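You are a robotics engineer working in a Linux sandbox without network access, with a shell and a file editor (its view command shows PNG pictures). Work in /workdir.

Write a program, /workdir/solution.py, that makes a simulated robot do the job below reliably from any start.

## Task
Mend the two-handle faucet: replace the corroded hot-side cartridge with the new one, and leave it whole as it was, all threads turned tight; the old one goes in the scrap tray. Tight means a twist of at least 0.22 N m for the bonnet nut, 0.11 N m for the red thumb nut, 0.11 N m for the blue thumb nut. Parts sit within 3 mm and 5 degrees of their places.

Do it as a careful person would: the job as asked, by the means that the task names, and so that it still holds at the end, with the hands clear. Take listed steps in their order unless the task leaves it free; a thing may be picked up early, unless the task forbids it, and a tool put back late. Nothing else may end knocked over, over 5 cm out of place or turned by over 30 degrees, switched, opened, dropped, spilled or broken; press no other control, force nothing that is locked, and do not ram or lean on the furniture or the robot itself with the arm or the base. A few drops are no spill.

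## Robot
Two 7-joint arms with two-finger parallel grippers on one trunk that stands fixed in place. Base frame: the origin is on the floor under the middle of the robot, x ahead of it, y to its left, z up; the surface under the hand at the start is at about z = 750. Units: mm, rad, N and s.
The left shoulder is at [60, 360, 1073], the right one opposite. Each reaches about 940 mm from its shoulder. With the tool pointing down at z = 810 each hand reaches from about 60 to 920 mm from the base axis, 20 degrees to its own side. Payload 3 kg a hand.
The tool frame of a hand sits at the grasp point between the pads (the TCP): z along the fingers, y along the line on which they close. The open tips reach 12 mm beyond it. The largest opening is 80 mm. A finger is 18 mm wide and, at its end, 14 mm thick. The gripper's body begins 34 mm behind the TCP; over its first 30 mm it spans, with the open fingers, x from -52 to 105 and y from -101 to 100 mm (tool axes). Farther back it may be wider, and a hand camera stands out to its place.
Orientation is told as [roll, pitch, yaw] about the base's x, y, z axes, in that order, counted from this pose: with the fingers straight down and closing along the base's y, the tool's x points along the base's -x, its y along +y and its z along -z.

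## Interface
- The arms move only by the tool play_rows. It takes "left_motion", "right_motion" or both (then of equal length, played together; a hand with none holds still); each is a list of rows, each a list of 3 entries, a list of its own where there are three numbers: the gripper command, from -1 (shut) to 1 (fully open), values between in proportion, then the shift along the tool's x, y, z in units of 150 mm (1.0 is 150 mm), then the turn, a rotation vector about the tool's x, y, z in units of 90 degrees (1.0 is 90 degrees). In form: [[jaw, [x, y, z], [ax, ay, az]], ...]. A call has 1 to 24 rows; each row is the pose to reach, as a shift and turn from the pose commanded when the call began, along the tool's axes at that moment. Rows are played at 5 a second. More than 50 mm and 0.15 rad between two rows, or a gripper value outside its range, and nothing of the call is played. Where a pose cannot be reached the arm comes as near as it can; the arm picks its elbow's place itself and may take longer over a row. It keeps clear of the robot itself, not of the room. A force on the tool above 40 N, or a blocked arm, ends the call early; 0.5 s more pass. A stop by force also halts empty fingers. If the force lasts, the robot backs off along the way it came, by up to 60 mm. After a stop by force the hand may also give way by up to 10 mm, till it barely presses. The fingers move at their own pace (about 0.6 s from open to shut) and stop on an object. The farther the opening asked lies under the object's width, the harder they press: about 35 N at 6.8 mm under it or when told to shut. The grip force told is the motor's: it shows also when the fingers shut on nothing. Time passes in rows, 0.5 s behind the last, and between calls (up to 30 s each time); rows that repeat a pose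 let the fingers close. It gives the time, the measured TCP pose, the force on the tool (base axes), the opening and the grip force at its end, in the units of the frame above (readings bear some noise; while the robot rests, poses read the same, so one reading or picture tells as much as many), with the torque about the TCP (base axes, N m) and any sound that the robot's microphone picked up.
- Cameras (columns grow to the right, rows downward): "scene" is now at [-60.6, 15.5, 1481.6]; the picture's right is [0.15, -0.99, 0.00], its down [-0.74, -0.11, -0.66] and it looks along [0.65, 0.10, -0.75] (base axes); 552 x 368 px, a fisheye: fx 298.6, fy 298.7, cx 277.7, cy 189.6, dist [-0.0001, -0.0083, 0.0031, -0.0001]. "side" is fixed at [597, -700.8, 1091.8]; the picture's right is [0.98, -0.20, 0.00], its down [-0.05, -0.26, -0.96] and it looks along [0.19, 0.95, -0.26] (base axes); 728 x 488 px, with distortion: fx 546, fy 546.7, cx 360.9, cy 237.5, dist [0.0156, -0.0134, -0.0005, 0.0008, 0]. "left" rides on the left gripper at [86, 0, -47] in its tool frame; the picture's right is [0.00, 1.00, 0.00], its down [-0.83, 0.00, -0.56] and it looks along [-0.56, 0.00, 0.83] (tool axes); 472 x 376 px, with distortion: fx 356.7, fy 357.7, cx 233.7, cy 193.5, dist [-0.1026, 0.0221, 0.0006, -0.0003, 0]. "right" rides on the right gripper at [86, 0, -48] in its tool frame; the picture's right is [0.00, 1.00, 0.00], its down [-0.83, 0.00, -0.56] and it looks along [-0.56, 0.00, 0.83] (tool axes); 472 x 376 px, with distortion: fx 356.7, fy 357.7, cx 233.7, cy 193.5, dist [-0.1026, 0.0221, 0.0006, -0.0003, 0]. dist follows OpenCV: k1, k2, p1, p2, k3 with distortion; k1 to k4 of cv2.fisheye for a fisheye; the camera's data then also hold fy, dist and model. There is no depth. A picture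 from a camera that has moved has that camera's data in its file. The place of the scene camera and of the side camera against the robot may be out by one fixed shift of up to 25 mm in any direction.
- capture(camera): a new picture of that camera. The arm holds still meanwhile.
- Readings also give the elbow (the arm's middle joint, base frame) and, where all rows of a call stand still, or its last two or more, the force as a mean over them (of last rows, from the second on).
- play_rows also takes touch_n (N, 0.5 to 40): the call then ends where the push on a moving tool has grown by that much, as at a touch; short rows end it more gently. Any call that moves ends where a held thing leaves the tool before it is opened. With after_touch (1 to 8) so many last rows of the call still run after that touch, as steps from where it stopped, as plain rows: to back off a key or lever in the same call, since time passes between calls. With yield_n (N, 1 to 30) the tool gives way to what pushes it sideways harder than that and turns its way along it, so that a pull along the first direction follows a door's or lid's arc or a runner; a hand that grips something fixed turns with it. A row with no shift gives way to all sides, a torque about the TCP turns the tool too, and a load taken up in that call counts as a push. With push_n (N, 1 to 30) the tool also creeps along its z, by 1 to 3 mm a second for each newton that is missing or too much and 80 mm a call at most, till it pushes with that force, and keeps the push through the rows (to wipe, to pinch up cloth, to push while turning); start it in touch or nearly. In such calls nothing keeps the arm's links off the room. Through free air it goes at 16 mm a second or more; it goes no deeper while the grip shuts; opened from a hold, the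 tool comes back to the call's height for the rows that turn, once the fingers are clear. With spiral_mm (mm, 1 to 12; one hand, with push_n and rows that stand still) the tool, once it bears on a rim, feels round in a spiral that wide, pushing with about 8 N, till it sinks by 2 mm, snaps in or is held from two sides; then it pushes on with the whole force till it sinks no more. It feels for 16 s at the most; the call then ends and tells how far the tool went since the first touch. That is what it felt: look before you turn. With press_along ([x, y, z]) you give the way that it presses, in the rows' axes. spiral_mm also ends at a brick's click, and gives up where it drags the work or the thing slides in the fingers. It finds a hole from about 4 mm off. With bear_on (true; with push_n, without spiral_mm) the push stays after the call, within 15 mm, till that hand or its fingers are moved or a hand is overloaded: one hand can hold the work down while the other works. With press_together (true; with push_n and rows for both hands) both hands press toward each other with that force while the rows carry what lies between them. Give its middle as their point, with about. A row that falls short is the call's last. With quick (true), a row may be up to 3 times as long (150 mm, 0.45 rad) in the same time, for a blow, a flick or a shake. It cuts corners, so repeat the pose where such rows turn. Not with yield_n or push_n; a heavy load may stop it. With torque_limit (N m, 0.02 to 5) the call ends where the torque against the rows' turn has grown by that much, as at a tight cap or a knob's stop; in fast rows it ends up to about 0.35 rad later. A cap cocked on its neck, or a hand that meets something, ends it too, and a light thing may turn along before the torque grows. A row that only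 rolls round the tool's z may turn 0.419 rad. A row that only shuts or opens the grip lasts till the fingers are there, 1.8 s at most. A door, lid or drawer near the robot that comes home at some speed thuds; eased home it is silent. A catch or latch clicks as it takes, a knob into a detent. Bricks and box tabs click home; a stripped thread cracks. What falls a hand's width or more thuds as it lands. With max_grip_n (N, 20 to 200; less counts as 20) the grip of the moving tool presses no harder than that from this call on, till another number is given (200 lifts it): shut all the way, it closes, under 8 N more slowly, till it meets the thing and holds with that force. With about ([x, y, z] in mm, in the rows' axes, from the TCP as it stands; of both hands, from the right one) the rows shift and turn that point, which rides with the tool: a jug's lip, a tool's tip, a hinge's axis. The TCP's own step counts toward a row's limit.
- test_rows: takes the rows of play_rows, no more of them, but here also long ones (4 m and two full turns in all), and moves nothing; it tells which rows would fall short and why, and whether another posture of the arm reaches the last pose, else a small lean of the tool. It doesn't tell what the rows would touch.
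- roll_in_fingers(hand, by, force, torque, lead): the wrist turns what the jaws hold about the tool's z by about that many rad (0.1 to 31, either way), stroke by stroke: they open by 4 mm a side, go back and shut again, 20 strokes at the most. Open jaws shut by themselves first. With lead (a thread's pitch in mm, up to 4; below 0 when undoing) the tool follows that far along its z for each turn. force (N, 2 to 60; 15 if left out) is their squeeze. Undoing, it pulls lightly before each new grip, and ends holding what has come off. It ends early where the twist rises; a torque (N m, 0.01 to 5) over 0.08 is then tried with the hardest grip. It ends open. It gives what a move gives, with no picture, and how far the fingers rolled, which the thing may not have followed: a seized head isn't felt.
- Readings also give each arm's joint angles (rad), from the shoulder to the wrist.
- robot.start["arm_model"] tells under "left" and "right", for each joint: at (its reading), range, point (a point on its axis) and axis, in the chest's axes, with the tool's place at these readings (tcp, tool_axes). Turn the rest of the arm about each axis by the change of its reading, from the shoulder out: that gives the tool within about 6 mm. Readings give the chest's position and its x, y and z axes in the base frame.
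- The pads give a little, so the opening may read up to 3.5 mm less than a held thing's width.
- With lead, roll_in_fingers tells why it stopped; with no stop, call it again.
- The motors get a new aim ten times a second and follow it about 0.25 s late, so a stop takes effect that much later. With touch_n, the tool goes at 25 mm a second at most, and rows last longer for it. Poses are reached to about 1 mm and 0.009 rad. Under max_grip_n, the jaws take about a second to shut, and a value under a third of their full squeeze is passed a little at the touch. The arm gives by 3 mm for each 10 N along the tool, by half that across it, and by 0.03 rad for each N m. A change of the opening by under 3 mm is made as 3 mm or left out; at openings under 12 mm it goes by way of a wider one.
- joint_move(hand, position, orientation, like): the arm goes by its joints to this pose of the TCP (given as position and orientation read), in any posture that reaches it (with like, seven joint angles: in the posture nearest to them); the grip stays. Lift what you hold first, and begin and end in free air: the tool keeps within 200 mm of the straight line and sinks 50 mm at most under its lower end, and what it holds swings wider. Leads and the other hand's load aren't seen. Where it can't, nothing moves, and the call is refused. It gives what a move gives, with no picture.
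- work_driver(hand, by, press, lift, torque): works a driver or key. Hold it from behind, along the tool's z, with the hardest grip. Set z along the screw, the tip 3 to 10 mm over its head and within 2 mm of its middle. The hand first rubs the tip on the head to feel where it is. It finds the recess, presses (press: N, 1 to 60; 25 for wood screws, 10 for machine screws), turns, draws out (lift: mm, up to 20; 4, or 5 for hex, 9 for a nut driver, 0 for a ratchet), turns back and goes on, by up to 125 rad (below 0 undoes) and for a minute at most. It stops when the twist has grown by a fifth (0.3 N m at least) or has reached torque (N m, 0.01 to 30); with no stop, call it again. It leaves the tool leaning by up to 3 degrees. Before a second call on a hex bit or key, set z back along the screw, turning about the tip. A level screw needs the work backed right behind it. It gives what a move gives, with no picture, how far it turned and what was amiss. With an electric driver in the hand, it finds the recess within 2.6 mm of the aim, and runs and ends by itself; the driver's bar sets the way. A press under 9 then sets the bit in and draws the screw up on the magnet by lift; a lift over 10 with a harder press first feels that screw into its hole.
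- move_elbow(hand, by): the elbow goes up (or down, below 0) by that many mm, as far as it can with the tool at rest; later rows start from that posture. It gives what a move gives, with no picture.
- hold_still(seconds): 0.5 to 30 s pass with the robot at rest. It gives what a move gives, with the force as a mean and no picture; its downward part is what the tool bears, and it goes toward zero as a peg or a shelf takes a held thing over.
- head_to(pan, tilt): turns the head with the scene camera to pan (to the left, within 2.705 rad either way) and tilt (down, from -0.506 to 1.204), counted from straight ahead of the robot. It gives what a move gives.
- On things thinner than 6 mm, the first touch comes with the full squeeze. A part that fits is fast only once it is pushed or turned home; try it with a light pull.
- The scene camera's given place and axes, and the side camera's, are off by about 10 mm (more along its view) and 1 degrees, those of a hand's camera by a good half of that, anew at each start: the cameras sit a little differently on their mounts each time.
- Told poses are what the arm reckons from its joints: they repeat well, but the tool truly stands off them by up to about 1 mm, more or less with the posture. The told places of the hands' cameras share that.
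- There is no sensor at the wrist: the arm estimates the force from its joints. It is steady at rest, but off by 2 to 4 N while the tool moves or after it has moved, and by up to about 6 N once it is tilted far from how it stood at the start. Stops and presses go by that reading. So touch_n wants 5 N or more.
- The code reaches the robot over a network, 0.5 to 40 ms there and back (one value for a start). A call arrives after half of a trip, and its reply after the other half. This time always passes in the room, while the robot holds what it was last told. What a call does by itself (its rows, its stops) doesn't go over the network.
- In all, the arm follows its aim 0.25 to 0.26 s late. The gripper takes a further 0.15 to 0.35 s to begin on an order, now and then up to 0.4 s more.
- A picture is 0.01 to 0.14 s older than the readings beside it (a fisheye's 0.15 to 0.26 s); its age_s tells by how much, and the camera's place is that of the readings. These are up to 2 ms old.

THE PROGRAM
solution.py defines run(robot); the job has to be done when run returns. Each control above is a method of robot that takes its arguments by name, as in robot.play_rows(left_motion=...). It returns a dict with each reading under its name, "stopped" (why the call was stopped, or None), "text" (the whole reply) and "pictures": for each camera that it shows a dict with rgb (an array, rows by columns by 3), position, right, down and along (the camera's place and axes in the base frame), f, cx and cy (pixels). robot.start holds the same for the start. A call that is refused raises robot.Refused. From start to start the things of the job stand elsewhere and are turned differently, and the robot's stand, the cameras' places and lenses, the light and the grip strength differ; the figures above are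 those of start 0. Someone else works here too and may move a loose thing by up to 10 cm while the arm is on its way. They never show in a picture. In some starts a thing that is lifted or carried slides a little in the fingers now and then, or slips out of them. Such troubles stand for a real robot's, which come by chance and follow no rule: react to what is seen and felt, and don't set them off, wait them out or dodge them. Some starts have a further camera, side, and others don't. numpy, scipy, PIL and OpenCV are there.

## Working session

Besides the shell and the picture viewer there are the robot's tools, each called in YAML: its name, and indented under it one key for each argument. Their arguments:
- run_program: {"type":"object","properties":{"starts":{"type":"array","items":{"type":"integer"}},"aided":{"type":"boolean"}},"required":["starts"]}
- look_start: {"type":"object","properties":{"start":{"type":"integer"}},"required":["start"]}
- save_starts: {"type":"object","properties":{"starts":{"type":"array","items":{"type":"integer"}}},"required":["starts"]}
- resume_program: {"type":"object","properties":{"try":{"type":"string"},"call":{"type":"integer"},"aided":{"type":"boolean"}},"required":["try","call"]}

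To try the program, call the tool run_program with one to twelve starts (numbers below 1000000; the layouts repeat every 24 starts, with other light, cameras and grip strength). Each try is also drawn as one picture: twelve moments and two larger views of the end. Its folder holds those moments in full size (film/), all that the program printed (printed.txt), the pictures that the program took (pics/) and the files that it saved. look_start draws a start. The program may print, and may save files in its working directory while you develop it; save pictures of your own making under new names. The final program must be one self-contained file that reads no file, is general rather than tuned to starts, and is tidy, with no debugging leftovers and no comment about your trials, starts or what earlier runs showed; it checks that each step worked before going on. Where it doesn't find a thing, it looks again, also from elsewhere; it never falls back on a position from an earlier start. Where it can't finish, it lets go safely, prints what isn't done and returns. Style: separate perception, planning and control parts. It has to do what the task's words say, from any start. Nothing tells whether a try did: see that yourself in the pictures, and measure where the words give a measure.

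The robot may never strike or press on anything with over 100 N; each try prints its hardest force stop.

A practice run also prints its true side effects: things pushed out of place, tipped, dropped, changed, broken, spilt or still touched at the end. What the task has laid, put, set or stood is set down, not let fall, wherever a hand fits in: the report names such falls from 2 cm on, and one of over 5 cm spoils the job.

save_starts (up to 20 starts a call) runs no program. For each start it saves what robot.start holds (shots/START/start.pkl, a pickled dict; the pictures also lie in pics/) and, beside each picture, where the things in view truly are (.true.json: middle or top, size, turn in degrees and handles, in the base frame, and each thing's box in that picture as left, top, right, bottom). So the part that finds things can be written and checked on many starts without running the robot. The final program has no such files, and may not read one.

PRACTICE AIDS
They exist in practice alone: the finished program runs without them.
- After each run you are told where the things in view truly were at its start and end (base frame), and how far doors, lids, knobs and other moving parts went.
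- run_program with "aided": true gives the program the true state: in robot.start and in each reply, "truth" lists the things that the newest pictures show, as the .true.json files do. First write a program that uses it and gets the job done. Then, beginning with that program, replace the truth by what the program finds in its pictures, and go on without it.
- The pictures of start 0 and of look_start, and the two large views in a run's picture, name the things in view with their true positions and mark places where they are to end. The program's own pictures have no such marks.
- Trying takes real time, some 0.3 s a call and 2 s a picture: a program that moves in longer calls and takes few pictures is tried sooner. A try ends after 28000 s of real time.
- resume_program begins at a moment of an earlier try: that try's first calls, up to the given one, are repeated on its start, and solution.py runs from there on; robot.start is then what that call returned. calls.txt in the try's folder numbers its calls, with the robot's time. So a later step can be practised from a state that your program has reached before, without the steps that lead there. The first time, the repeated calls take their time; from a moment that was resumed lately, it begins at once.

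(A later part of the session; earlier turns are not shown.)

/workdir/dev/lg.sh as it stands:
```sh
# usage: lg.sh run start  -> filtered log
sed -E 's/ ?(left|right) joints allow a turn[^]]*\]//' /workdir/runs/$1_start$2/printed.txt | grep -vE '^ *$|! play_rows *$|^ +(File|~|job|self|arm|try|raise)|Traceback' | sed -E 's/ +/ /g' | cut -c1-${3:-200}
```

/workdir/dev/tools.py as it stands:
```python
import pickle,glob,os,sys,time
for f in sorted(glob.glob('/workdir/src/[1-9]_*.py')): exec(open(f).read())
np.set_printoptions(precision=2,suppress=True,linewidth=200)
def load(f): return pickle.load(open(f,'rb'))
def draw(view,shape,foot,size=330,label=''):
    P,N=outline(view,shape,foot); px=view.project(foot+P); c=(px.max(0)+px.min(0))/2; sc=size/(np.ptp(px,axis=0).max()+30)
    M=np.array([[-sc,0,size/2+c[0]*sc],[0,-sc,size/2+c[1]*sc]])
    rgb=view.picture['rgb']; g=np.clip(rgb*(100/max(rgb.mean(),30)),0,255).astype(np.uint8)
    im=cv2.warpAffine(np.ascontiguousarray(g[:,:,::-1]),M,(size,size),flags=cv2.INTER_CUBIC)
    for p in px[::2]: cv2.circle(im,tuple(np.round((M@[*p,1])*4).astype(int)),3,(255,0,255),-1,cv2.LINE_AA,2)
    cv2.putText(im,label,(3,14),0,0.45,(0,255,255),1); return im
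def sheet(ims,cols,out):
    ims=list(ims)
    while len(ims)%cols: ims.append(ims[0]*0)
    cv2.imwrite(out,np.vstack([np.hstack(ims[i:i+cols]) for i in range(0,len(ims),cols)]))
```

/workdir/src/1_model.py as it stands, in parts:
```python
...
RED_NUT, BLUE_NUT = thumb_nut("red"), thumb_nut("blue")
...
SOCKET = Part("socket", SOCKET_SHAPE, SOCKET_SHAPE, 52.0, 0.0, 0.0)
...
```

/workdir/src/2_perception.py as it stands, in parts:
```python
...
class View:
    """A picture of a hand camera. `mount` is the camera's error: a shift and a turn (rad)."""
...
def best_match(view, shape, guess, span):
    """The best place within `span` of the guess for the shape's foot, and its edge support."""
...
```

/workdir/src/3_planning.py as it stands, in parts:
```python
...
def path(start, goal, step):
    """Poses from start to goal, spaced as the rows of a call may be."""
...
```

```bash
cd /workdir && cat dev/e8.py | cut -c1-220; grep -v '^ *$' runs/010_start2/printed.txt | cut -c1-330 | tail -32; echo; grep -i -h 'roll' runs/004_start0/printed.txt runs/005_start0/printed.txt | cut -c1-400 | head
```

```text
def yawto(A,y0,y1,p0,p1,jaw):
    n=max(1,int(np.ceil(max(abs(y1-y0)/(8.4 if np.linalg.norm(np.subtract(p1,p0))>0.01 else 23),np.linalg.norm(np.subtract(p1,p0))/40))))
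    A.path([(np.add(p0,np.subtract(p1,p0)*i/n),lean(y0+(y1-y0)*i/n,0),jaw) for i in range(1,n+1)])
def calib(A,c,tag):
    T=883; y=0
    A.move([c[0],c[1],T+120],lean(0,0),jaw=1); look(A,tag+'s')
    for i,(yaw,h,dx,dy) in enumerate([(90,95,0,0),(90,28,0,0),(0,45,0,35),(0,45,0,-35),(-90,95,0,0),(-90,28,0,0),(-180,50,20,0)]):
        yawto(A,y,yaw,A.cp,A.cp,1); y=yaw
        R=lean(yaw,0); A.move(np.array([c[0],c[1],T+h])+R@[dx,dy,0],R); look(A,f'{tag}{i}'); A.show(f'{tag}{i}')
    A.move([c[0],c[1],T+22],jaw=-1); A.grip(0,max_grip_n=20)
    for k in range(2):
        A.move([c[0],c[1],T+5],touch_n=5); A.show('touch'); A.move([c[0],c[1],T+22])
    A.grip(34)
def series(A,c,h,f0,f1,d,th,g,tag,name):
    f=f0
    while abs(f-f1)>0.1:
        A.path(arc(c,h,h,f,f+d,th,g,A.jaw,23 if th==0 else 8.4)); f+=d; A.show(f'{tag}{f}'); tr(A.last,name)
def thumb_exp(L,c,var):
    yawto(L,-180,0,L.cp,L.cp,J(34))
    series(L,c,905,0,-120,-20,0,0,'air','red'); yawto(L,-120,0,L.cp,L.cp,J(34))
    L.goto([*c,880],step=25); L.grip(0,max_grip_n=20); L.show('grip')
    if var==0:
        L.move(L.cp+[0,0,0]);
        for i in range(10):
            L.move(L.cp-[0,0,1.2],hold=3); L.show('push')
        L.grip(34); L.goto([*c,880]); L.grip(0)
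    series(L,c,880,0,60,20,0,0,'undo','red')
    if var==1:
        r=L.take(L.robot.roll_in_fingers(hand='left',by=3.0,force=20,torque=0.16,lead=1)); L.sync(); L.show('roll'); tr(r,'red'); print(r['text'][-600:])
        r=L.take(L.robot.roll_in_fingers(hand='left',by=3.0,force=20,torque=0.3,lead=1)); L.sync(); L.show('roll'); tr(r,'red'); print(r['text'][-600:])
        return
    series(L,c,880,60,-120,-10,0,0,'t20_','red')
    L.grip(34); yawto(L,-120,0,L.cp,L.cp,J(34)); L.grip(0,max_grip_n=200)
    series(L,c,880,0,-120,-10,0,0,'t35_','red')
    L.path(arc(c,880,880,-120,-190,0,0,-1,23)); L.show('fast'); tr(L.last,'red','two')
    L.path(arc(c,880,880,-190,-170,0,0,-1,23)); L.show('back'); tr(L.last,'red','two')
def thumb_off(L,c):
    f0,f1=-190,80; h=880
    yawto(L,-180,-190,L.cp,L.cp,J(34)); L.goto([*c,h],step=25)
    for k in range(7):
        L.grip(0,max_grip_n=20); L.path(arc(c,h,h+.75,f0,f1,0,0,-1,23)); h+=.75; L.show('turned')
        if k>2:
            z0=L.p[2]; L.move(L.cp+[0,0,2.5]); L.show('pull'); tr(L.last,'red')
            if L.p[2]-z0>1.7: break
            L.move(L.cp-[0,0,2.5])
        L.grip(34); L.path(arc(c,h,h,f1,f0,0,0,J(34),23))
    L.move([*c,915],step=10); L.show('up'); L.move(R=down(0),rstep=.41)
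def put(L,xy,h,phi,th,g,w,name):
    p,R=gp(xy,h+8,phi,th,g)
    L.move([p[0],p[1],L.cp[2]],R); L.goto(p,R,step=30)
    L.move(L.cp-[0,0,14],touch_n=5); L.show('put'); L.grip(w); L.move(L.cp+[0,0,60],step=30); look(L,'put_'+name[:3],name)
def bonnet_exp(L,c):
    y=c[1]
    thumb_off(L,c)
    L.move([620,y+138,915]); put(L,(620,y+138),764,0,0,0,40,'red')
    L.move([620,y+138,915],jaw=1); L.move([*c,915]); look(L,'h0','faucet h'); L.goto([*c,860],step=20); L.grip(0); L.show('handle')
    L.move([*c,905],step=12); L.move([620,y+208,905]); put(L,(620,y+208),771,0,0,0,70,'faucet h')
    L.move([620,y+208,920],jaw=J(70)); L.move([*c,920],lean(90,0)); L.move(*gp(c,900,90,40,4)); look(L,'c0','trim')
    L.goto(*gp(c,824,90,40,4),step=15); L.grip(0); L.show('cover')
    L.move(L.cp+[0,0,85],step=10); L.move(*gp((640,y+78),909,90,40,4)); put(L,(640,y+78),772,90,40,4,70,'trim')
    L.move(L.cp+[0,0,70],jaw=J(46)); L.move(*gp(c,900,90,40,4)); look(L,'n0','bonnet')
    h=821; L.goto(*gp(c,h,85,40,4),step=15); L.path(arc(c,h,h,85,145,40,4,J(46)))
    series(L,c,h,145,85,-10,40,4,'air','bonnet')
    L.grip(0); series(L,c,h,85,145,10,40,4,'undo','bonnet'); series(L,c,h,145,85,-10,40,4,'redo','bonnet')
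    for k,gf in enumerate((20,20,200,200)):
        L.grip(46); L.path(arc(c,h,h,85,145,40,4,J(46))); L.grip(0,max_grip_n=gf)
        if k%2==0: series(L,c,h,145,85,-6,40,4,f't{gf}_','bonnet')
        else: L.path(arc(c,h,h,145,85,40,4,-1)); L.show('fast')
        tr(L.last,'two','bonnet'); look(L,f'n1_{k}')
def run(robot):
    L=Arm(robot,'left'); Rr=Arm(robot,'right')
    T={t['name']:t for t in robot.start['truth']}; c=np.array(T['red thumb nut']['centre'][:2] if 'red thumb nut' in T else [773,162.]); print(c)
    k=which(robot) if abs(c[1]-162)<5 else 0; print('k',k)
    calib(L,c,'L')
    if k in (1,2): thumb_exp(L,c,k-1)
    elif k==3: thumb_exp(L,c,2)
    else: bonnet_exp(L,c)
    L.grip(50); L.move(L.cp+[0,0,150]); L.move([550,400,1050])
    calib(Rr,c-[0,204],'R')
    print(' '*2500)
chest axes: [[1.0, 0.0, 0.0], [0.0, 1.0, 0.0], [0.0, 0.0, 1.0]]
head pan, tilt: [-0.375, 0.782]
fingers rolled: 1.117
strokes: 3
stopped: the twist at the wrist rose to the torque asked for
[roll] t=60.7 rt=152 p=[771.6 161.9 881.5] dp=[0. 0. 0.] dR=[0. 0. 0.] gap=33.6 gf=0.0 F=[0.  0.5 0.9] M=[-0.24  0.1  -0.16] q=[-0.15  0.91  0.6   1.33 -0.54  1.07 -2.92] fingers rolled: 3.002 strokes: 2
     T red thumb nut [773.0, 162.0, 874.0] yaw -105.0 tilt 0 [866.0, 883.0]
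_joint angles: [-0.15, 0.913, 0.604, 1.328, -0.541, 1.066, -2.916]
left_elbow: [355.1, 356.9, 1213.0]
right_position: [510.6, -254.7, 1058.4]
right_orientation: [0.0, 0.0, 0.002]
right_ft_force: [1.8, 0.7, 0.6]
right_mean force: [1.59, 0.38, 0.48]
right_moment: [0.03, 0.01, -0.18]
right_finger_gap: 80.1
right_finger_force: 0.1
right_joint angles: [0.099, -0.241, 0.126, 2.368, 0.035, 1.012, 0.201]
right_elbow: [62.9, -349.1, 1399.0]
chest position: [0.1, -0.2, 1073.2]
chest axes: [[1.0, 0.0, 0.0], [0.0, 1.0, 0.0], [0.0, 0.0, 1.0]]
head pan, tilt: [-0.375, 0.782]
fingers rolled: 3.002
strokes: 2
[R0] t=70.1 rt=167 p=[773.  -41.9 978.7] dp=[0.  0.1 0.7] dR=[-0.17 -0.11 -0.1 ] gap=80.1 gf=0.1 F=[ 3.4 -0.9  1.2] M=[0.18 0.17 0.07] q=[ 0.23  0.94  0.37  0.9  -0.31  1.34 -1.04]
[R1] t=71.8 rt=171 p=[772.9 -42.6 912. ] dp=[-0.1 -0.6  1. ] dR=[-0.17 -0.11 -0.1 ] gap=80.1 gf=0.1 F=[ 2.1  0.8 -0.1] M=[ 0.06  0.09 -0.04] q=[ 0.22  0.99  0.35  0.99 -0.32  1.21 -1.03]
[R2] t=74.7 rt=176 p=[773.7  -9.1 929.1] dp=[ 0.7 -2.1  1.1] dR=[ 0.23 -0.12 -0.23] gap=80.1 gf=0.1 F=[2.9 0.7 0.1] M=[ 0.    0.1  -0.18] q=[ 0.41  1.05  0.11  0.8  -0.1   1.3   0.49]
[R3] t=77.2 rt=180 p=[773.  -76.6 928. ] dp=[0.  0.4 0. ] dR=[ 0.23 -0.   -0.11] gap=80.1 gf=0.0 F=[ 3.2 -0.4 -1.3] M=[-0.02  0.03 -0.14] q=[ 0.31  0.87  0.11  1.12 -0.09  1.16  0.42]
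[R4] t=79.4 rt=184 p=[773.3 -42.8 977.2] dp=[ 0.3 -0.8 -0.8] dR=[-0.   -0.17 -0.13] gap=80.1 gf=0.0 F=[ 0.1 -0.5 -2.1] M=[ 0.04 -0.23 -0.1 ] q=[ 0.5   0.91 -0.15  0.92  0.12  1.31  1.95]
[R5] t=81.2 rt=187 p=[773.  -42.3 911.1] dp=[ 0.  -0.3  0.1] dR=[ 0.11 -0.17 -0.01] gap=80.1 gf=0.0 F=[ 2.9 -0.2 -0.5] M=[ 0.06  0.25 -0.06] q=[ 0.5   0.96 -0.14  1.01  0.13  1.18  1.94]
[R6] t=84.3 rt=193 p=[773.4 -41.9 911.4] dp=[0. 0. 0.] dR=[0. 0. 0.] gap=80.1 gf=0.1 F=[0.8 0.9 1.1] M=[-0.02  0.   -0.14] q=[ 0.97  1.43 -1.45  0.92  1.39  1.56  2.07] right hand out of reach, approached as far as the arm can: row 1 (row 1: joint 7 at its end (1 is at the shoulder); short by 3.0 mm and 0.105 rad)
[touch] t=87.5 rt=197 p=[772.8 -41.9 894.9] dp=[0. 0. 0.] dR=[0. 0. 0.] gap=0.0 gf=24.8 F=[2.1 0.1 1. ] M=[ 0.03  0.16 -0.07] q=[ 0.97  1.45 -1.43  0.94  1.38  1.53  2.07] stopped in row 1 (right hand): the force on the tool changed by as much as was asked; the commanded pose now lies on the row's line, as far along as t
[touch] t=89.5 rt=202 p=[772.5 -42.  895. ] dp=[0. 0. 0.] dR=[0. 0. 0.] gap=0.0 gf=24.3 F=[1.5 1.1 2.9] M=[ 0.01  0.02 -0.07] q=[ 0.97  1.44 -1.42  0.94  1.37  1.53  2.07] stopped in row 1 (right hand): the force on the tool changed by as much as was asked; the commanded pose now lies on the row's line, as far along as t

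[roll] t=42.1 p=[773.  161.  880.2] rpy=[-0.003, 0.0, 0.003] gap=34.5 gf=0.0 F=[ 0.2 -0.1  1.4] M=[-0.01  0.02 -0.03] q=[0.223, 0.813, 0.065, 1.342, -0.052, 0.986, 0.302] stop=None ['fingers rolled: -6.283', 'strokes: 4']
fingers rolled: -6.283
[roll] t=75.8 p=[773.9 161.2 881.2] rpy=[-0.005, -0.004, -0.005] gap=34.5 gf=0.0 F=[-0.2 -1.1  1.1] M=[ 0.03 -0.07 -0.07] q=[0.234, 0.813, 0.049, 1.34, -0.037, 0.984, 0.284] stop=None ['fingers rolled: -6.283', 'strokes: 4']
[roll] t=111.5 p=[772.7 161.2 882.7] rpy=[-0.009, -0.009, 0.0] gap=34.5 gf=0.1 F=[1.1 0.5 0.6] M=[-0.09  0.09 -0.16] q=[0.239, 0.803, 0.042, 1.358, -0.03, 0.97, 0.284] stop=None ['fingers rolled: -6.283', 'strokes: 4']
[roll] t=131.1 p=[772.3 162.  888.5] rpy=[-0.003, 0.007, 1.749] gap=21.5 gf=20.9 F=[0.6 0.4 1.2] M=[-0.02  0.   -0.26] q=[0.466, 0.815, -0.269, 1.349, 0.237, 1.002, 1.899] stop=it has come off its thread and is still held ['fingers rolled: -4.887', 'strokes: 3', 'stopped: it has come off its thread and is still held']
```

```bash
cd /workdir && grep -v '^ *$' runs/009_start0/printed.txt | cut -c1-200 | tail -45; cat dev/mz.py | head -30
```

```text
[more8] t=607.6 rt=836 p=[772.4 162.3 879.7] dp=[ 0.1  0.3 -0.3] dR=[0.11 0.07 0.44] gap=21.2 gf=21.1 F=[ 0.5 -0.9  0.9] M=[ 0.07 -0.02  0.1 ] q=[ 0.15  0.82  0.17  1.34 -0.15  0.99  0.44]
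     T two-handle faucet [730.0, 61.0, 816.0] yaw -90.0 tilt 0 [750.0, 881.0]
     T red thumb nut [772.0, 163.0, 874.0] yaw 172.0 tilt 0 [866.0, 883.0]
[more12] t=608.3 rt=840 p=[772.4 162.3 879.7] dp=[ 0.1  0.3 -0.3] dR=[0.05 0.12 0.2 ] gap=21.2 gf=21.1 F=[ 1.2 -0.1 -0.5] M=[0.01 0.24 0.07] q=[ 0.14  0.82  0.18  1.34 -0.16  0.99  0.38]
     T two-handle faucet [730.0, 61.0, 816.0] yaw -90.0 tilt 0 [750.0, 881.0]
     T red thumb nut [772.0, 163.0, 874.0] yaw 168.0 tilt 0 [866.0, 883.0]
[more16] t=609.0 rt=843 p=[772.3 162.2 879.7] dp=[ 0.   0.2 -0.3] dR=[0.12 0.11 0.64] gap=21.2 gf=20.8 F=[-0.1  1.1  1.2] M=[-0.1   0.15  0.1 ] q=[ 0.13  0.82  0.19  1.34 -0.17  0.99  0.32]
     T two-handle faucet [730.0, 61.0, 816.0] yaw -90.0 tilt 0 [750.0, 881.0]
     T red thumb nut [772.0, 163.0, 874.0] yaw 166.0 tilt 0 [866.0, 883.0]
[more20] t=609.7 rt=846 p=[772.3 162.2 879.7] dp=[ 0.   0.2 -0.3] dR=[0.13 0.1  0.35] gap=21.2 gf=21.6 F=[ 1.1 -1.3  0.6] M=[ 0.07 -0.01  0.08] q=[ 0.12  0.82  0.2   1.34 -0.18  0.99  0.25]
     T two-handle faucet [730.0, 61.0, 816.0] yaw -90.0 tilt 0 [750.0, 881.0]
     T red thumb nut [772.0, 163.0, 874.0] yaw 164.0 tilt 0 [866.0, 883.0]
[more24] t=610.4 rt=849 p=[772.4 162.2 879.7] dp=[ 0.1  0.2 -0.3] dR=[0.13 0.09 0.39] gap=21.5 gf=21.4 F=[-0.3 -0.5  0.8] M=[ 0.01 -0.07  0.11] q=[ 0.12  0.83  0.21  1.34 -0.19  0.99  0.18]
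     T two-handle faucet [730.0, 61.0, 816.0] yaw -90.0 tilt 0 [750.0, 881.0]
     T red thumb nut [772.0, 163.0, 874.0] yaw 163.0 tilt 0 [866.0, 883.0]
[turned5] t=616.7 rt=866 p=[771.9 162.3 880.4] dp=[0. 0. 0.] dR=[0. 0. 0.] gap=21.5 gf=19.7 F=[1.9 1.5 1.7] M=[-0.07  0.23 -0.17] q=[ 0.12  0.82  0.21  1.35 -0.18  0.99  0.07] stopped in row 5 (left h
     T two-handle faucet [730.0, 61.0, 816.0] yaw -90.0 tilt 0 [750.0, 881.0]
     T new cartridge [772.0, 163.0, 838.0] yaw -4.0 tilt 0 [802.0, 875.0]
     T faucet handle [773.0, 163.0, 852.0] yaw -89.0 tilt 0 [839.0, 866.0]
     T red thumb nut [772.0, 163.0, 874.0] yaw 161.0 tilt 0 [866.0, 883.0]
   phi -16.9
[more4] t=617.4 rt=869 p=[772.1 162.2 880.4] dp=[-0.2  0.2  0.4] dR=[0.   0.   0.22] gap=21.5 gf=19.4 F=[-1.9  0.2  2.6] M=[ 0.17  0.15 -0.04] q=[ 0.11  0.82  0.22  1.34 -0.19  0.99  0.01]
     T two-handle faucet [730.0, 61.0, 816.0] yaw -90.0 tilt 0 [750.0, 881.0]
     T red thumb nut [772.0, 163.0, 874.0] yaw 161.0 tilt 0 [866.0, 883.0]
[more8] t=618.1 rt=872 p=[772.3 162.1 880.5] dp=[0.  0.1 0.5] dR=[0.   0.   0.21] gap=21.5 gf=19.1 F=[1.5 0.6 1.7] M=[ 0.01  0.18 -0.03] q=[ 0.1   0.83  0.23  1.34 -0.2   1.   -0.06]
     T two-handle faucet [730.0, 61.0, 816.0] yaw -90.0 tilt 0 [750.0, 881.0]
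     T red thumb nut [772.0, 163.0, 874.0] yaw 161.0 tilt 0 [866.0, 883.0]
[more12] t=618.8 rt=874 p=[772.6 161.9 880.5] dp=[ 0.3 -0.1  0.5] dR=[-0.06 -0.1   0.43] gap=21.2 gf=18.6 F=[ 1.8 -0.6  3.8] M=[ 0.02  0.08 -0.05] q=[ 0.09  0.83  0.24  1.34 -0.21  1.   -0.12]
     T two-handle faucet [730.0, 61.0, 816.0] yaw -90.0 tilt 0 [750.0, 881.0]
     T red thumb nut [772.0, 163.0, 874.0] yaw 161.0 tilt 0 [866.0, 883.0]
[more16] t=619.5 rt=877 p=[772.5 161.9 880.5] dp=[ 0.2 -0.1  0.5] dR=[-0.06 -0.1   0.36] gap=21.2 gf=18.1 F=[0.6 0.4 2.2] M=[-0.05  0.01  0.03] q=[ 0.09  0.83  0.26  1.34 -0.22  1.   -0.18]
     T two-handle faucet [730.0, 61.0, 816.0] yaw -90.0 tilt 0 [750.0, 881.0]
     T red thumb nut [772.0, 163.0, 874.0] yaw 161.0 tilt 0 [866.0, 883.0]
[more20] t=620.2 rt=880 p=[772.7 161.7 880.6] dp=[ 0.4 -0.3  0.6] dR=[-0.01 -0.21  0.41] gap=20.9 gf=17.5 F=[1.7 1.3 2.5] M=[-0.16  0.16  0.09] q=[ 0.08  0.83  0.27  1.34 -0.23  1.   -0.25]
     T two-handle faucet [730.0, 61.0, 816.0] yaw -90.0 tilt 0 [750.0, 881.0]
     T red thumb nut [772.0, 163.0, 874.0] yaw 161.0 tilt 0 [866.0, 883.0]
[more24] t=620.9 rt=882 p=[772.7 161.6 880.6] dp=[ 0.4 -0.4  0.6] dR=[-0.06 -0.25  0.51] gap=20.9 gf=17.2 F=[-0.7  0.9  4.7] M=[-0.15 -0.05  0.02] q=[ 0.07  0.83  0.28  1.34 -0.24  1.   -0.31]
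     T two-handle faucet [730.0, 61.0, 816.0] yaw -90.0 tilt 0 [750.0, 881.0]
     T red thumb nut [772.0, 163.0, 874.0] yaw 161.0 tilt 0 [866.0, 883.0]
     T two-handle faucet [730.0, 61.0, 816.0] yaw -90.0 tilt 0 [750.0, 881.0]
     T new cartridge [772.0, 163.0, 838.0] yaw -4.0 tilt 0 [802.0, 875.0]
     T trim cover [773.0, 163.0, 818.0] yaw -90.0 tilt 0 [802.0, 835.0]
     T faucet handle [773.0, 163.0, 852.0] yaw -89.0 tilt 0 [839.0, 866.0]
     T bonnet nut [772.0, 163.0, 818.0] yaw 105.0 tilt 0 [809.0, 827.0]
     T red thumb nut [772.0, 163.0, 874.0] yaw 161.0 tilt 0 [866.0, 883.0]
import sys,re,itertools
for d in sys.argv[1:]:
    print('==',d); rows=[]
    L=open(d+'/printed.txt').read().split('\n')
    for i,l in enumerate(L):
        m=re.match(r'\[([a-zA-Z]+\d*_|[a-zA-Z]+)(-?\d*)\] .*p=\[(.*?)\] dp=\[(.*?)\] dR=\[(.*?)\] gap=(\S+) gf=(\S+) F=\[(.*?)\] M=\[(.*?)\]',l)
        if not m: continue
        y=re.search(r'yaw (\S+)',L[i+1]) if L[i+1].startswith('     T') else None
        f=lambda s:[float(x) for x in s.split()]
        rows.append((m[1],f(m[3]),f(m[4]),f(m[5]),float(m[6]),f(m[8]),f(m[9]),y and int(float(y[1])),float(m[7])))
    for k,g in itertools.groupby(rows,lambda r:r[0]):
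        g=list(g)
        if k in('L','R','put','grip','up','turned','cover','handle'): continue
        if k in('touch','push','pull'): print(k,'z',[r[1][2] for r in g],'dz',[r[2][2] for r in g],'Fz',[r[5][2] for r in g]); continue
        print(k,'gf',g[-1][8],'Mz',[r[6][2] for r in g],'mean %.2f'%(sum(r[6][2] for r in g)/len(g)),'dRz %.2f'%(sum(r[3][2] for r in g)/len(g)),'\n    gap',[r[4] for r in g],'yaw',[r[7] for r in g])
```

```bash
cd /workdir && bash dev/lg.sh 013 4 170 | tail -14; echo; bash dev/lg.sh 013 6 170 | grep -A30 'STEP fit the new'; echo; bash dev/lg.sh 013 8 190 | grep -B12 -A4 'left the tool'; echo; bash dev/lg.sh 013 14 190 | grep -B9 -A4 'left the tool'
```

```text
 2.4 #1 best_match S2 [685.5 -29.6 839. ] 3 -> ([686.3 -29.8 839. ],0.17) p0
 4.6 #3 best_match S1red [777.2 156.3 866. ] 30 -> ([779.9 155.1 866. ],0.88) p1
 5.8 #5 best_match S1red [779.9 155.1 866. ] 30 -> ([778.9 155.6 866. ],0.92) p2
 8.2 #8 best_match S1red [779. 155.8 866. ] 30 -> ([778.9 165.6 866. ],0.94) p3
 9.3 #10 best_match S1red [774.1 160.7 866. ] 10 -> ([774.1 160.2 866. ],0.87) p4
 12.2 #13 best_match S1red [774.1 160.6 866. ] 10 -> ([773. 162.2 866. ],0.67) p5
 13.9 #16 best_match S1red [773.6 161.2 866. ] 10 -> ([773.9 161.8 866. ],0.91) p6
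 16.2 #19 best_match S1red [773.7 161.3 866. ] 10 -> ([774.5 161.5 866. ],0.83) p7
 19.7 #21 feel L P[773.8 161.3 873. ]y-186 -> False pt=[773.9 160.9 895.3] e=[ 0.1 -0.4 0. ] lead=0.0 gap=0.0 F=[-1.6 1.3 1.5] Mz=0.17
 21.9 #23 feel L P[773.8 161.3 873. ]y-186 -> False pt=[774. 160.7 894.9] e=[ 0.2 -0.6 0. ] lead=0.0 gap=0.0 F=[-0.9 0.1 -0.1] Mz=0.09
 22.7 #24 feel_top [773.8 161.3 866. ] -> 882.80 
 22.7 #24 finish 865.80 -> 1.48 mount=[ 6. -3.9 -6.3] [ 0.2 -0.3 0.6] foot=[773.8 161.4 865.8]
Stopped: the views of the left camera disagree. Not done: find the faucet; take off the red thumb nut; take off the handle; take off the trim cover; take off the bonnet n
 30.2 #28 END rt=102

 353.3 #252 STEP fit the new cartridge rt=1321
 357.4 #255 best_match S3brass [759.5 305.9 753.5] 8 -> ([765.7 304.4 753.5],0.81) p27
 359.1 #258 best_match S3brass [765.7 304.4 753.5] 6 -> ([765.3 304.4 753.5],0.83) p28
 363.7 #260 feel L P[765.3 304.4 801.5]y-90 -> True pt=[765.3 304.7 801.2] e=[-0. 0.3 -0.3] lead=0.0 gap=26.4 F=[-0.6 -0.7 1.3] Mz=0.01
 364.9 #261 close_on L new cartridge [765.3 304.4 753.5] -90.19 -> True pt=[765. 304.4 802.1] e=[-0.3 0.1 0.6] lead=0.1 gap=11.6 F=[-1.9 -0.4 1.2] Mz=0.09 hang=48.6
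 365.8 #262 T new cartr(766,306,791 y-12 t1)
 367.1 #263 T new cartr(766,307,911 y-12 t1)
 368.2 #264 T new cartr(773,214,912 y-12 t1)
 368.2 #265 best_match S3brass [772.4 161.6 801.5] 8 -> ([776.1 163.4 801.5],0.44) p29
 369.3 #266 T new cartr(773,214,982 y-12 t1)
 370.6 #267 T new cartr(772,214,983 y62 t1)
 372.5 #268 T new cartr(658,195,981 y63 t1)
 372.5 #269 best_match S3brass [772.4 161.6 801.5] 140 -> ([748.8 167.7 801.5],0.42) p30
 374.1 #270 T new cartr(568,195,981 y63 t1)
 374.1 #271 best_match S3brass [772.4 161.6 801.5] 140 -> ([855.5 121.7 801.5],0.49) p31
 375.9 #272 T new cartr(569,196,981 y-11 t1)
 378.4 #273 ! play_rows left hand out of reach, approached as far as the arm can: row 8 (row 8: the arm is stretched; short by 16.0 mm and 0.0 rad)
 378.4 #273 T new cartr(841,175,915 y-12 t1)
 379.9 #274 X insert Trouble the left arm cannot reach that far
Stopped: the left arm cannot reach that far. Not done: fit the new cartridge; fit and tighten the bonnet nut; fit the trim cover; fit the handle; fit and tighten the red 
 380.9 #275 ! play_rows left hand out of reach, approached as far as the arm can: row 1 (row 1: the arm is stretched; short by 12.0 mm and 0.0 rad)
 380.9 #275 T new cartr(840,175,939 y-12 t1)
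<run_path>.Trouble: the left arm cannot reach that far
<run_path>.Trouble: the left arm cannot reach that far
 382.4 #276 END rt=1405

 319.6 #216 best_match S3green [ 603.2 -139.9 750.4] 30 -> ([ 597.7 -147.2 750.4],0.74) p17
 320.7 #218 best_match S3green [ 596.9 -140.8 750.4] 10 -> ([ 597.1 -141.3 750.4],0.78) p18
 323.6 #221 best_match S3green [ 596.8 -140.9 750.4] 10 -> ([ 596.6 -140.6 750.4],0.79) p19
 325.3 #224 best_match S3green [ 596.7 -140.8 750.4] 10 -> ([ 596.7 -140.9 750.4],0.76) p20
 327.5 #227 best_match S3green [ 596.7 -140.8 750.4] 10 -> ([ 596.9 -140.8 750.4],0.76) p21
 327.5 #227 finish 750.40 -> 0.27 mount=[-0.3 -3.7 -6.4] [-0.1 0.1 0.4] foot=[ 596.7 -140.8 750.4]
 332.0 #231 spot_vessel scrap tray 750.40 -> ([ 734.3 -232.4 754.4],True) 
 333.4 #233 best_match S3green [ 597.1 -140.3 750.4] 8 -> ([ 596.7 -140.9 750.4],0.73) p23
 335.1 #236 best_match S3green [ 596.7 -140.9 750.4] 6 -> ([ 596.7 -140.4 750.4],0.75) p24
 339.6 #238 feel R P[ 596.7 -140.4 798.4]y0 -> True pt=[ 596.9 -141.5 797.7] e=[ 0.2 -1.1 -0.7] lead=0.0 gap=26.6 F=[2.3 1.5 2.5] Mz=0.09
 340.8 #239 close_on R old cartridge [ 596.7 -140.4 750.4] 0.00 -> True pt=[ 596.7 -140.7 797.6] e=[ 0.3 -0.3 -0.8] lead=-0.3 gap=11.5 F=[ 0.6 -1.2 1. ] Mz=-0.01 hang=47.2
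 341.7 #240 T corroded (597,-141,807 y-90 t0)
 343.0 #241 ! play_rows stopped in row 4 (right hand): the held thing left the tool; the commanded pose is now the measured one
 343.0 #241 T corroded (593,-194,762 y158 t103)
 344.5 #242 T corroded (592,-204,759 y163 t99)
Stopped: the old cartridge has slipped out of the fingers. Not done: put the old cartridge in the scrap tray; fit the new cartridge; fit and tighten the bonnet nut; fit the trim cover; fit t
 348.8 #245 END rt=1144

 622.6 #474 T trim cove(771,164,880 y-90 t0)
 629.4 #476 feel L P[770.5 162.6 818.8]y90 6.00 -> False pt=[770.6 162.4 823.7] e=[ 0.2 -0.1 0. ] lead=-0.1 gap=48.5 F=[ 1. -0.9 -0.8] Mz=-0.09
 629.4 #476 T trim cove(771,163,818 y-90 t0)
 629.4 #476 insert L trim cover bonnet nut -> None pt=[770.6 162.4 823.7] e=[ 0.2 -0.1 0. ] lead=-0.1 gap=48.5 F=[ 1. -0.9 -0.8] Mz=-0.09 hang=22.0
 631.4 #478 STEP fit the handle rt=2341
 636.1 #481 best_match S2white [652.8 200.2 749.9] 8 -> ([653.6 200.1 749.9],0.78) p36
 638.2 #484 best_match S2white [653.6 200.1 749.9] 6 -> ([653.3 199.7 749.9],0.77) p37
 641.4 #486 feel L P[653.3 199.7 770.9]y0 -> True pt=[653.2 199.8 770.2] e=[-0.1 0.1 -0.6] lead=0.0 gap=57.5 F=[-1.4 2. -1.1] Mz=0.06
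 642.6 #487 close_on L handle [653.3 199.7 749.9] 0.26 -> True pt=[653.3 200. 770.6] e=[-0.1 0.3 -0.2] lead=0.1 gap=43.7 F=[-0.5 1.7 0.3] Mz=0.01 hang=20.8
 643.8 #488 ! play_rows stopped in row 2 (left hand): the held thing left the tool; the commanded pose is now the measured one
Stopped: the handle has slipped out of the fingers. Not done: fit the handle; fit and tighten the red thumb nut; check the height of the hot side; make sure that the blue thumb nut is tight.
 651.2 #492 END rt=2388
```

```bash
cd /workdir && bash dev/lg.sh 013 22 190 | grep -A24 'STEP fit the new'; echo; bash dev/lg.sh 013 13 190 | grep -A22 'STEP fit and tighten the red' | tail -16; for s in 1 2 5 6 8 11 13 14 17 20 22; do echo -n "$s: "; bash dev/lg.sh 013 $s | grep -E ' T ' | grep -oE '[a-z ]+\([0-9]+,-?[0-9]+,[0-9]+ y-?[0-9]+ t([2-9]|[0-9][0-9]+)\)' | head -6 | tr '\n' ' '; echo; done
```

```text
 366.7 #252 STEP fit the new cartridge rt=1309
 371.0 #255 best_match S3brass [763.3 206.6 754.1] 8 -> ([766.9 205.3 754.1],0.80) p27
 372.8 #258 best_match S3brass [766.9 205.3 754.1] 6 -> ([766.7 204.9 754.1],0.81) p28
 377.4 #260 feel L P[766.7 204.9 802.1]y-90 -> True pt=[766.7 205. 801.3] e=[-0. 0.1 -0.8] lead=0.0 gap=26.5 F=[-0.1 -0.1 -1.5] Mz=0.16
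 378.6 #261 close_on L new cartridge [766.7 204.9 754.1] -89.82 -> True pt=[766.7 204.9 801.4] e=[-0. 0.1 -0.7] lead=0.1 gap=11.6 F=[ 0. -0.1 -1.6] Mz=0.15 hang=47.3
 379.6 #262 T new cartr(767,205,811 y-1 t0)
 380.9 #263 T new cartr(766,207,932 y-1 t0)
 382.1 #264 T new cartr(774,114,932 y-1 t0)
 382.1 #265 best_match S3brass [774.4 62. 802.1] 8 -> ([774.9 61.4 802.1],0.66) p29
 383.3 #266 T new cartr(774,62,932 y-1 t0)
 384.6 #267 T new cartr(774,62,861 y-1 t0)
 386.3 #268 feel L P[774.9 61.4 844.4]y-90 6.00 -> False pt=[774.3 61.6 864.3] e=[-0.2 -0.2 -0. ] lead=0.1 gap=11.6 F=[ 0.7 -1.8 -1.4] Mz=0.2
 386.3 #268 T new cartr(775,62,853 y-1 t0)
 387.6 #269 feel L P[774.5 61.8 844.4]y-90 8.00 -> False pt=[774.2 61.6 864.2] e=[-0.3 -0.2 0. ] lead=0.1 gap=11.6 F=[ 0.2 0.8 -1.3] Mz=-0.12
 398.6 #270 ! play_rows the left tool went since the first touch: [-0.4, 3.2, -0.9] stopped in row 3 (left hand): it sank and bears again, or is held from two sides; the commanded pose is no
 398.6 #270 spiral_in L -> None pt=[774.2 65. 848.8] e=[0. 0. 0.] lead=0.1 gap=11.6 F=[-2.4 1.2 -2.3] Mz=0.05
 398.6 #270 T new cartr(774,64,839 y2 t4)
 400.0 #271 feel L P[774.2 65. 844.4]y-90 8.00 -> False pt=[774.1 64.5 848.7] e=[-0.1 -0.5 0. ] lead=0.1 gap=11.6 F=[-1.5 1.1 -2.9] Mz=0.03
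 400.0 #271 insert L new cartridge socket -> None pt=[774.1 64.5 848.7] e=[-0.1 -0.5 0. ] lead=0.1 gap=11.6 F=[-1.5 1.1 -2.9] Mz=0.03 hang=47.3
 402.3 #273 STEP fit and tighten the bonnet nut rt=1427
 408.4 #277 T new cartr(773,62,838 y2 t0)
 408.4 #277 best_match S2brass [622.9 220.4 750.1] 8 -> ([622.6 221.4 750.1],0.86) p30
 411.1 #280 best_match S2brass [622.6 221.4 750.1] 6 -> ([623.3 221.5 750.1],0.84) p31
 414.3 #282 feel L P[623.3 221.5 763.6]y90 -> True pt=[623.4 220.9 763.6] e=[ 0.1 -0.6 0. ] lead=0.0 gap=49.6 F=[ 0.2 -0.9 -1.4] Mz=-0.02
 415.5 #283 close_on L bonnet nut [623.3 221.5 750.1] 90.18 -> True pt=[623.4 221.5 763.5] e=[ 0.1 -0.5 -0.1] lead=0.5 gap=34.7 F=[ 0.2 -1. -1.3] Mz=0.0 hang=13.4

 681.3 #508 T red thumb(595,198,933 y-175 t0)
 682.9 #509 T red thumb(772,158,934 y-175 t0)
 682.9 #510 best_match S2white [772.6 161.8 838.9] 8 -> ([773. 161.7 838.9],0.82) p41
 683.7 #511 T red thumb(773,160,933 y-175 t0)
 684.8 #512 T red thumb(773,161,888 y-175 t0)
 686.4 #513 feel L P[773. 161.7 877.5]y84 6.00 -> False pt=[772.6 161.5 887.5] e=[-0.6 -0.2 0. ] lead=0.2 gap=21.1 F=[0.2 0.1 1.8] Mz=0.26
 686.4 #513 T red thumb(773,161,882 y-174 t0)
 687.8 #514 feel L P[773.3 161.7 877.5]y84 8.00 -> False pt=[773. 161.4 888.1] e=[-0.2 -0.3 0.6] lead=0.2 gap=21.1 F=[-0.3 0. 1.2] Mz=0.07
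 687.8 #514 T faucet ha(773,162,852 y-90 t2)
 693.7 #515 ! play_rows the left tool went since the first touch: [-0.1, 0.8, -4.6] stopped in row 3 (left hand): it sank and bears again, or is held from two sides; the commanded pose is no
 693.7 #515 spiral_in L -> None pt=[772.4 162.7 882.1] e=[0. 0. 0.] lead=0.2 gap=21.1 F=[-2.4 0.7 2.8] Mz=0.22
 693.7 #515 T red thumb(772,163,877 y-173 t0)
 695.0 #516 feel L P[772.4 162.7 877.5]y84 8.00 -> False pt=[772.4 162.7 882. ] e=[0. 0. 0.] lead=0.2 gap=21.1 F=[-0.4 -0.2 0.3] Mz=0.17
 695.0 #516 insert L red thumb nut handle -> None pt=[772.4 162.7 882. ] e=[0. 0. 0.] lead=0.2 gap=21.1 F=[-0.4 -0.2 0.3] Mz=0.17 hang=13.6
 701.9 #523 stroke L -185.54 1.00 -> True pt=[772.5 162.6 881.3] e=[ 0. -0.1 0.7] lead=0.2 gap=21.1 F=[-3. 0.5 3.7] Mz=0.12
 701.9 #523 T red thumb(773,163,877 y-82 t0)
1:  faucet ha(774,163,852 y-90 t3)  blue thum(748,-75,893 y-113 t5) handl(717,26,826 y-96 t5)  new cartr(770,124,841 y-12 t5)  trim cove(770,122,822 y-97 t5)  faucet ha(770,125,855 y-98 t5) 
2:  faucet ha(773,162,852 y-91 t2)  faucet ha(773,162,852 y-91 t4)  blue thum(774,-13,876 y-91 t2) handl(733,92,821 y-91 t2)  new cartr(778,192,848 y-2 t2)  trim cove(778,192,828 y-90 t2) 
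5:  blue thum(767,78,877 y-87 t3) handl(720,181,823 y-87 t3)  new cartr(758,282,851 y-12 t3)  trim cove(758,283,831 y-93 t3)  faucet ha(758,282,865 y-89 t3)  trim cove(767,81,821 y-81 t3) 
6:  corroded (772,162,839 y-90 t2) 
8:  bonnet nu(773,112,903 y-50 t4)  bonnet nu(592,281,903 y-105 t8)  bonnet nu(592,281,772 y-105 t7)  bonnet nu(592,281,761 y-104 t4)  corroded (593,-194,762 y158 t103)  corroded (592,-204,759 y163 t99) 
11:  faucet ha(774,262,852 y-90 t3) 
13:  faucet ha(773,162,852 y-90 t2) 
14:  bonnet nu(771,162,896 y-50 t2)  bonnet nu(622,322,895 y-105 t2)  bonnet nu(622,322,765 y-105 t2) 
17:  faucet ha(774,163,852 y-89 t2) 
20:  faucet ha(773,161,852 y-90 t2) 
22:  new cartr(774,64,839 y2 t4)  faucet ha(773,63,852 y-90 t4) 
```

```bash
cd /workdir/dev && cat > t7.py <<'EOF'
from tools import *
ims=[]
for s,n in ((6,29),(22,29),(1,None),(2,None),(5,None),(11,None),(13,None),(14,None),(17,None),(20,None)):
    if n is None:
        n=[i for i in range(20,40) if os.path.exists(f'/workdir/runs/013_start{s}/p{i:03d}.pkl') and load(f'/workdir/runs/013_start{s}/p{i:03d}.pkl')['held']=='new cartridge'][0]
    d=load(f'/workdir/runs/013_start{s}/p{n:03d}.pkl'); v=View(d['pic'],d['mount'])
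    fa=[t for t in d['truth'] if t['name'].startswith('two')][0]['centre']; g=np.array([fa[0]+43,fa[1]+102,802.])
    f,sup=best_match(v,SOCKET.shape,g,8); print(s,f-g,round(sup,2))
    ims.append(draw(v,SOCKET.shape,f,280,f'{s} {sup:.2f}'))
for i in range(1,6):
    d=load(f'/workdir/runs/013_start4/p{i+2:03d}.pkl'); v=View(d['pic'],np.r_[6,-3.9,-6.3,np.radians([.2,-.3,.6])])
    ims.append(draw(v,RED_NUT.shape,np.array([773.8,161.4,865.8]),280,f'4 p{i+2}'))
sheet(ims,5,'/workdir/pics/m.png')
EOF
python3 t7.py
```

```text
6 [2.89 0.8  0.  ] 0.44
22 [ 0.92 -0.63  0.  ] 0.66
1 [-0.03 -0.13  0.  ] 0.51
2 [-0.05 -1.83  0.  ] 0.54
5 [-0.47  0.82  0.  ] 0.75
11 [ 0.23 -2.45  0.  ] 0.66
13 [-0.02 -1.96  0.  ] 0.53
14 [-0.95 -1.54  0.  ] 0.54
17 [-0.34 -0.66  0.  ] 0.68
20 [ 0.4  -2.01  0.  ] 0.67
```

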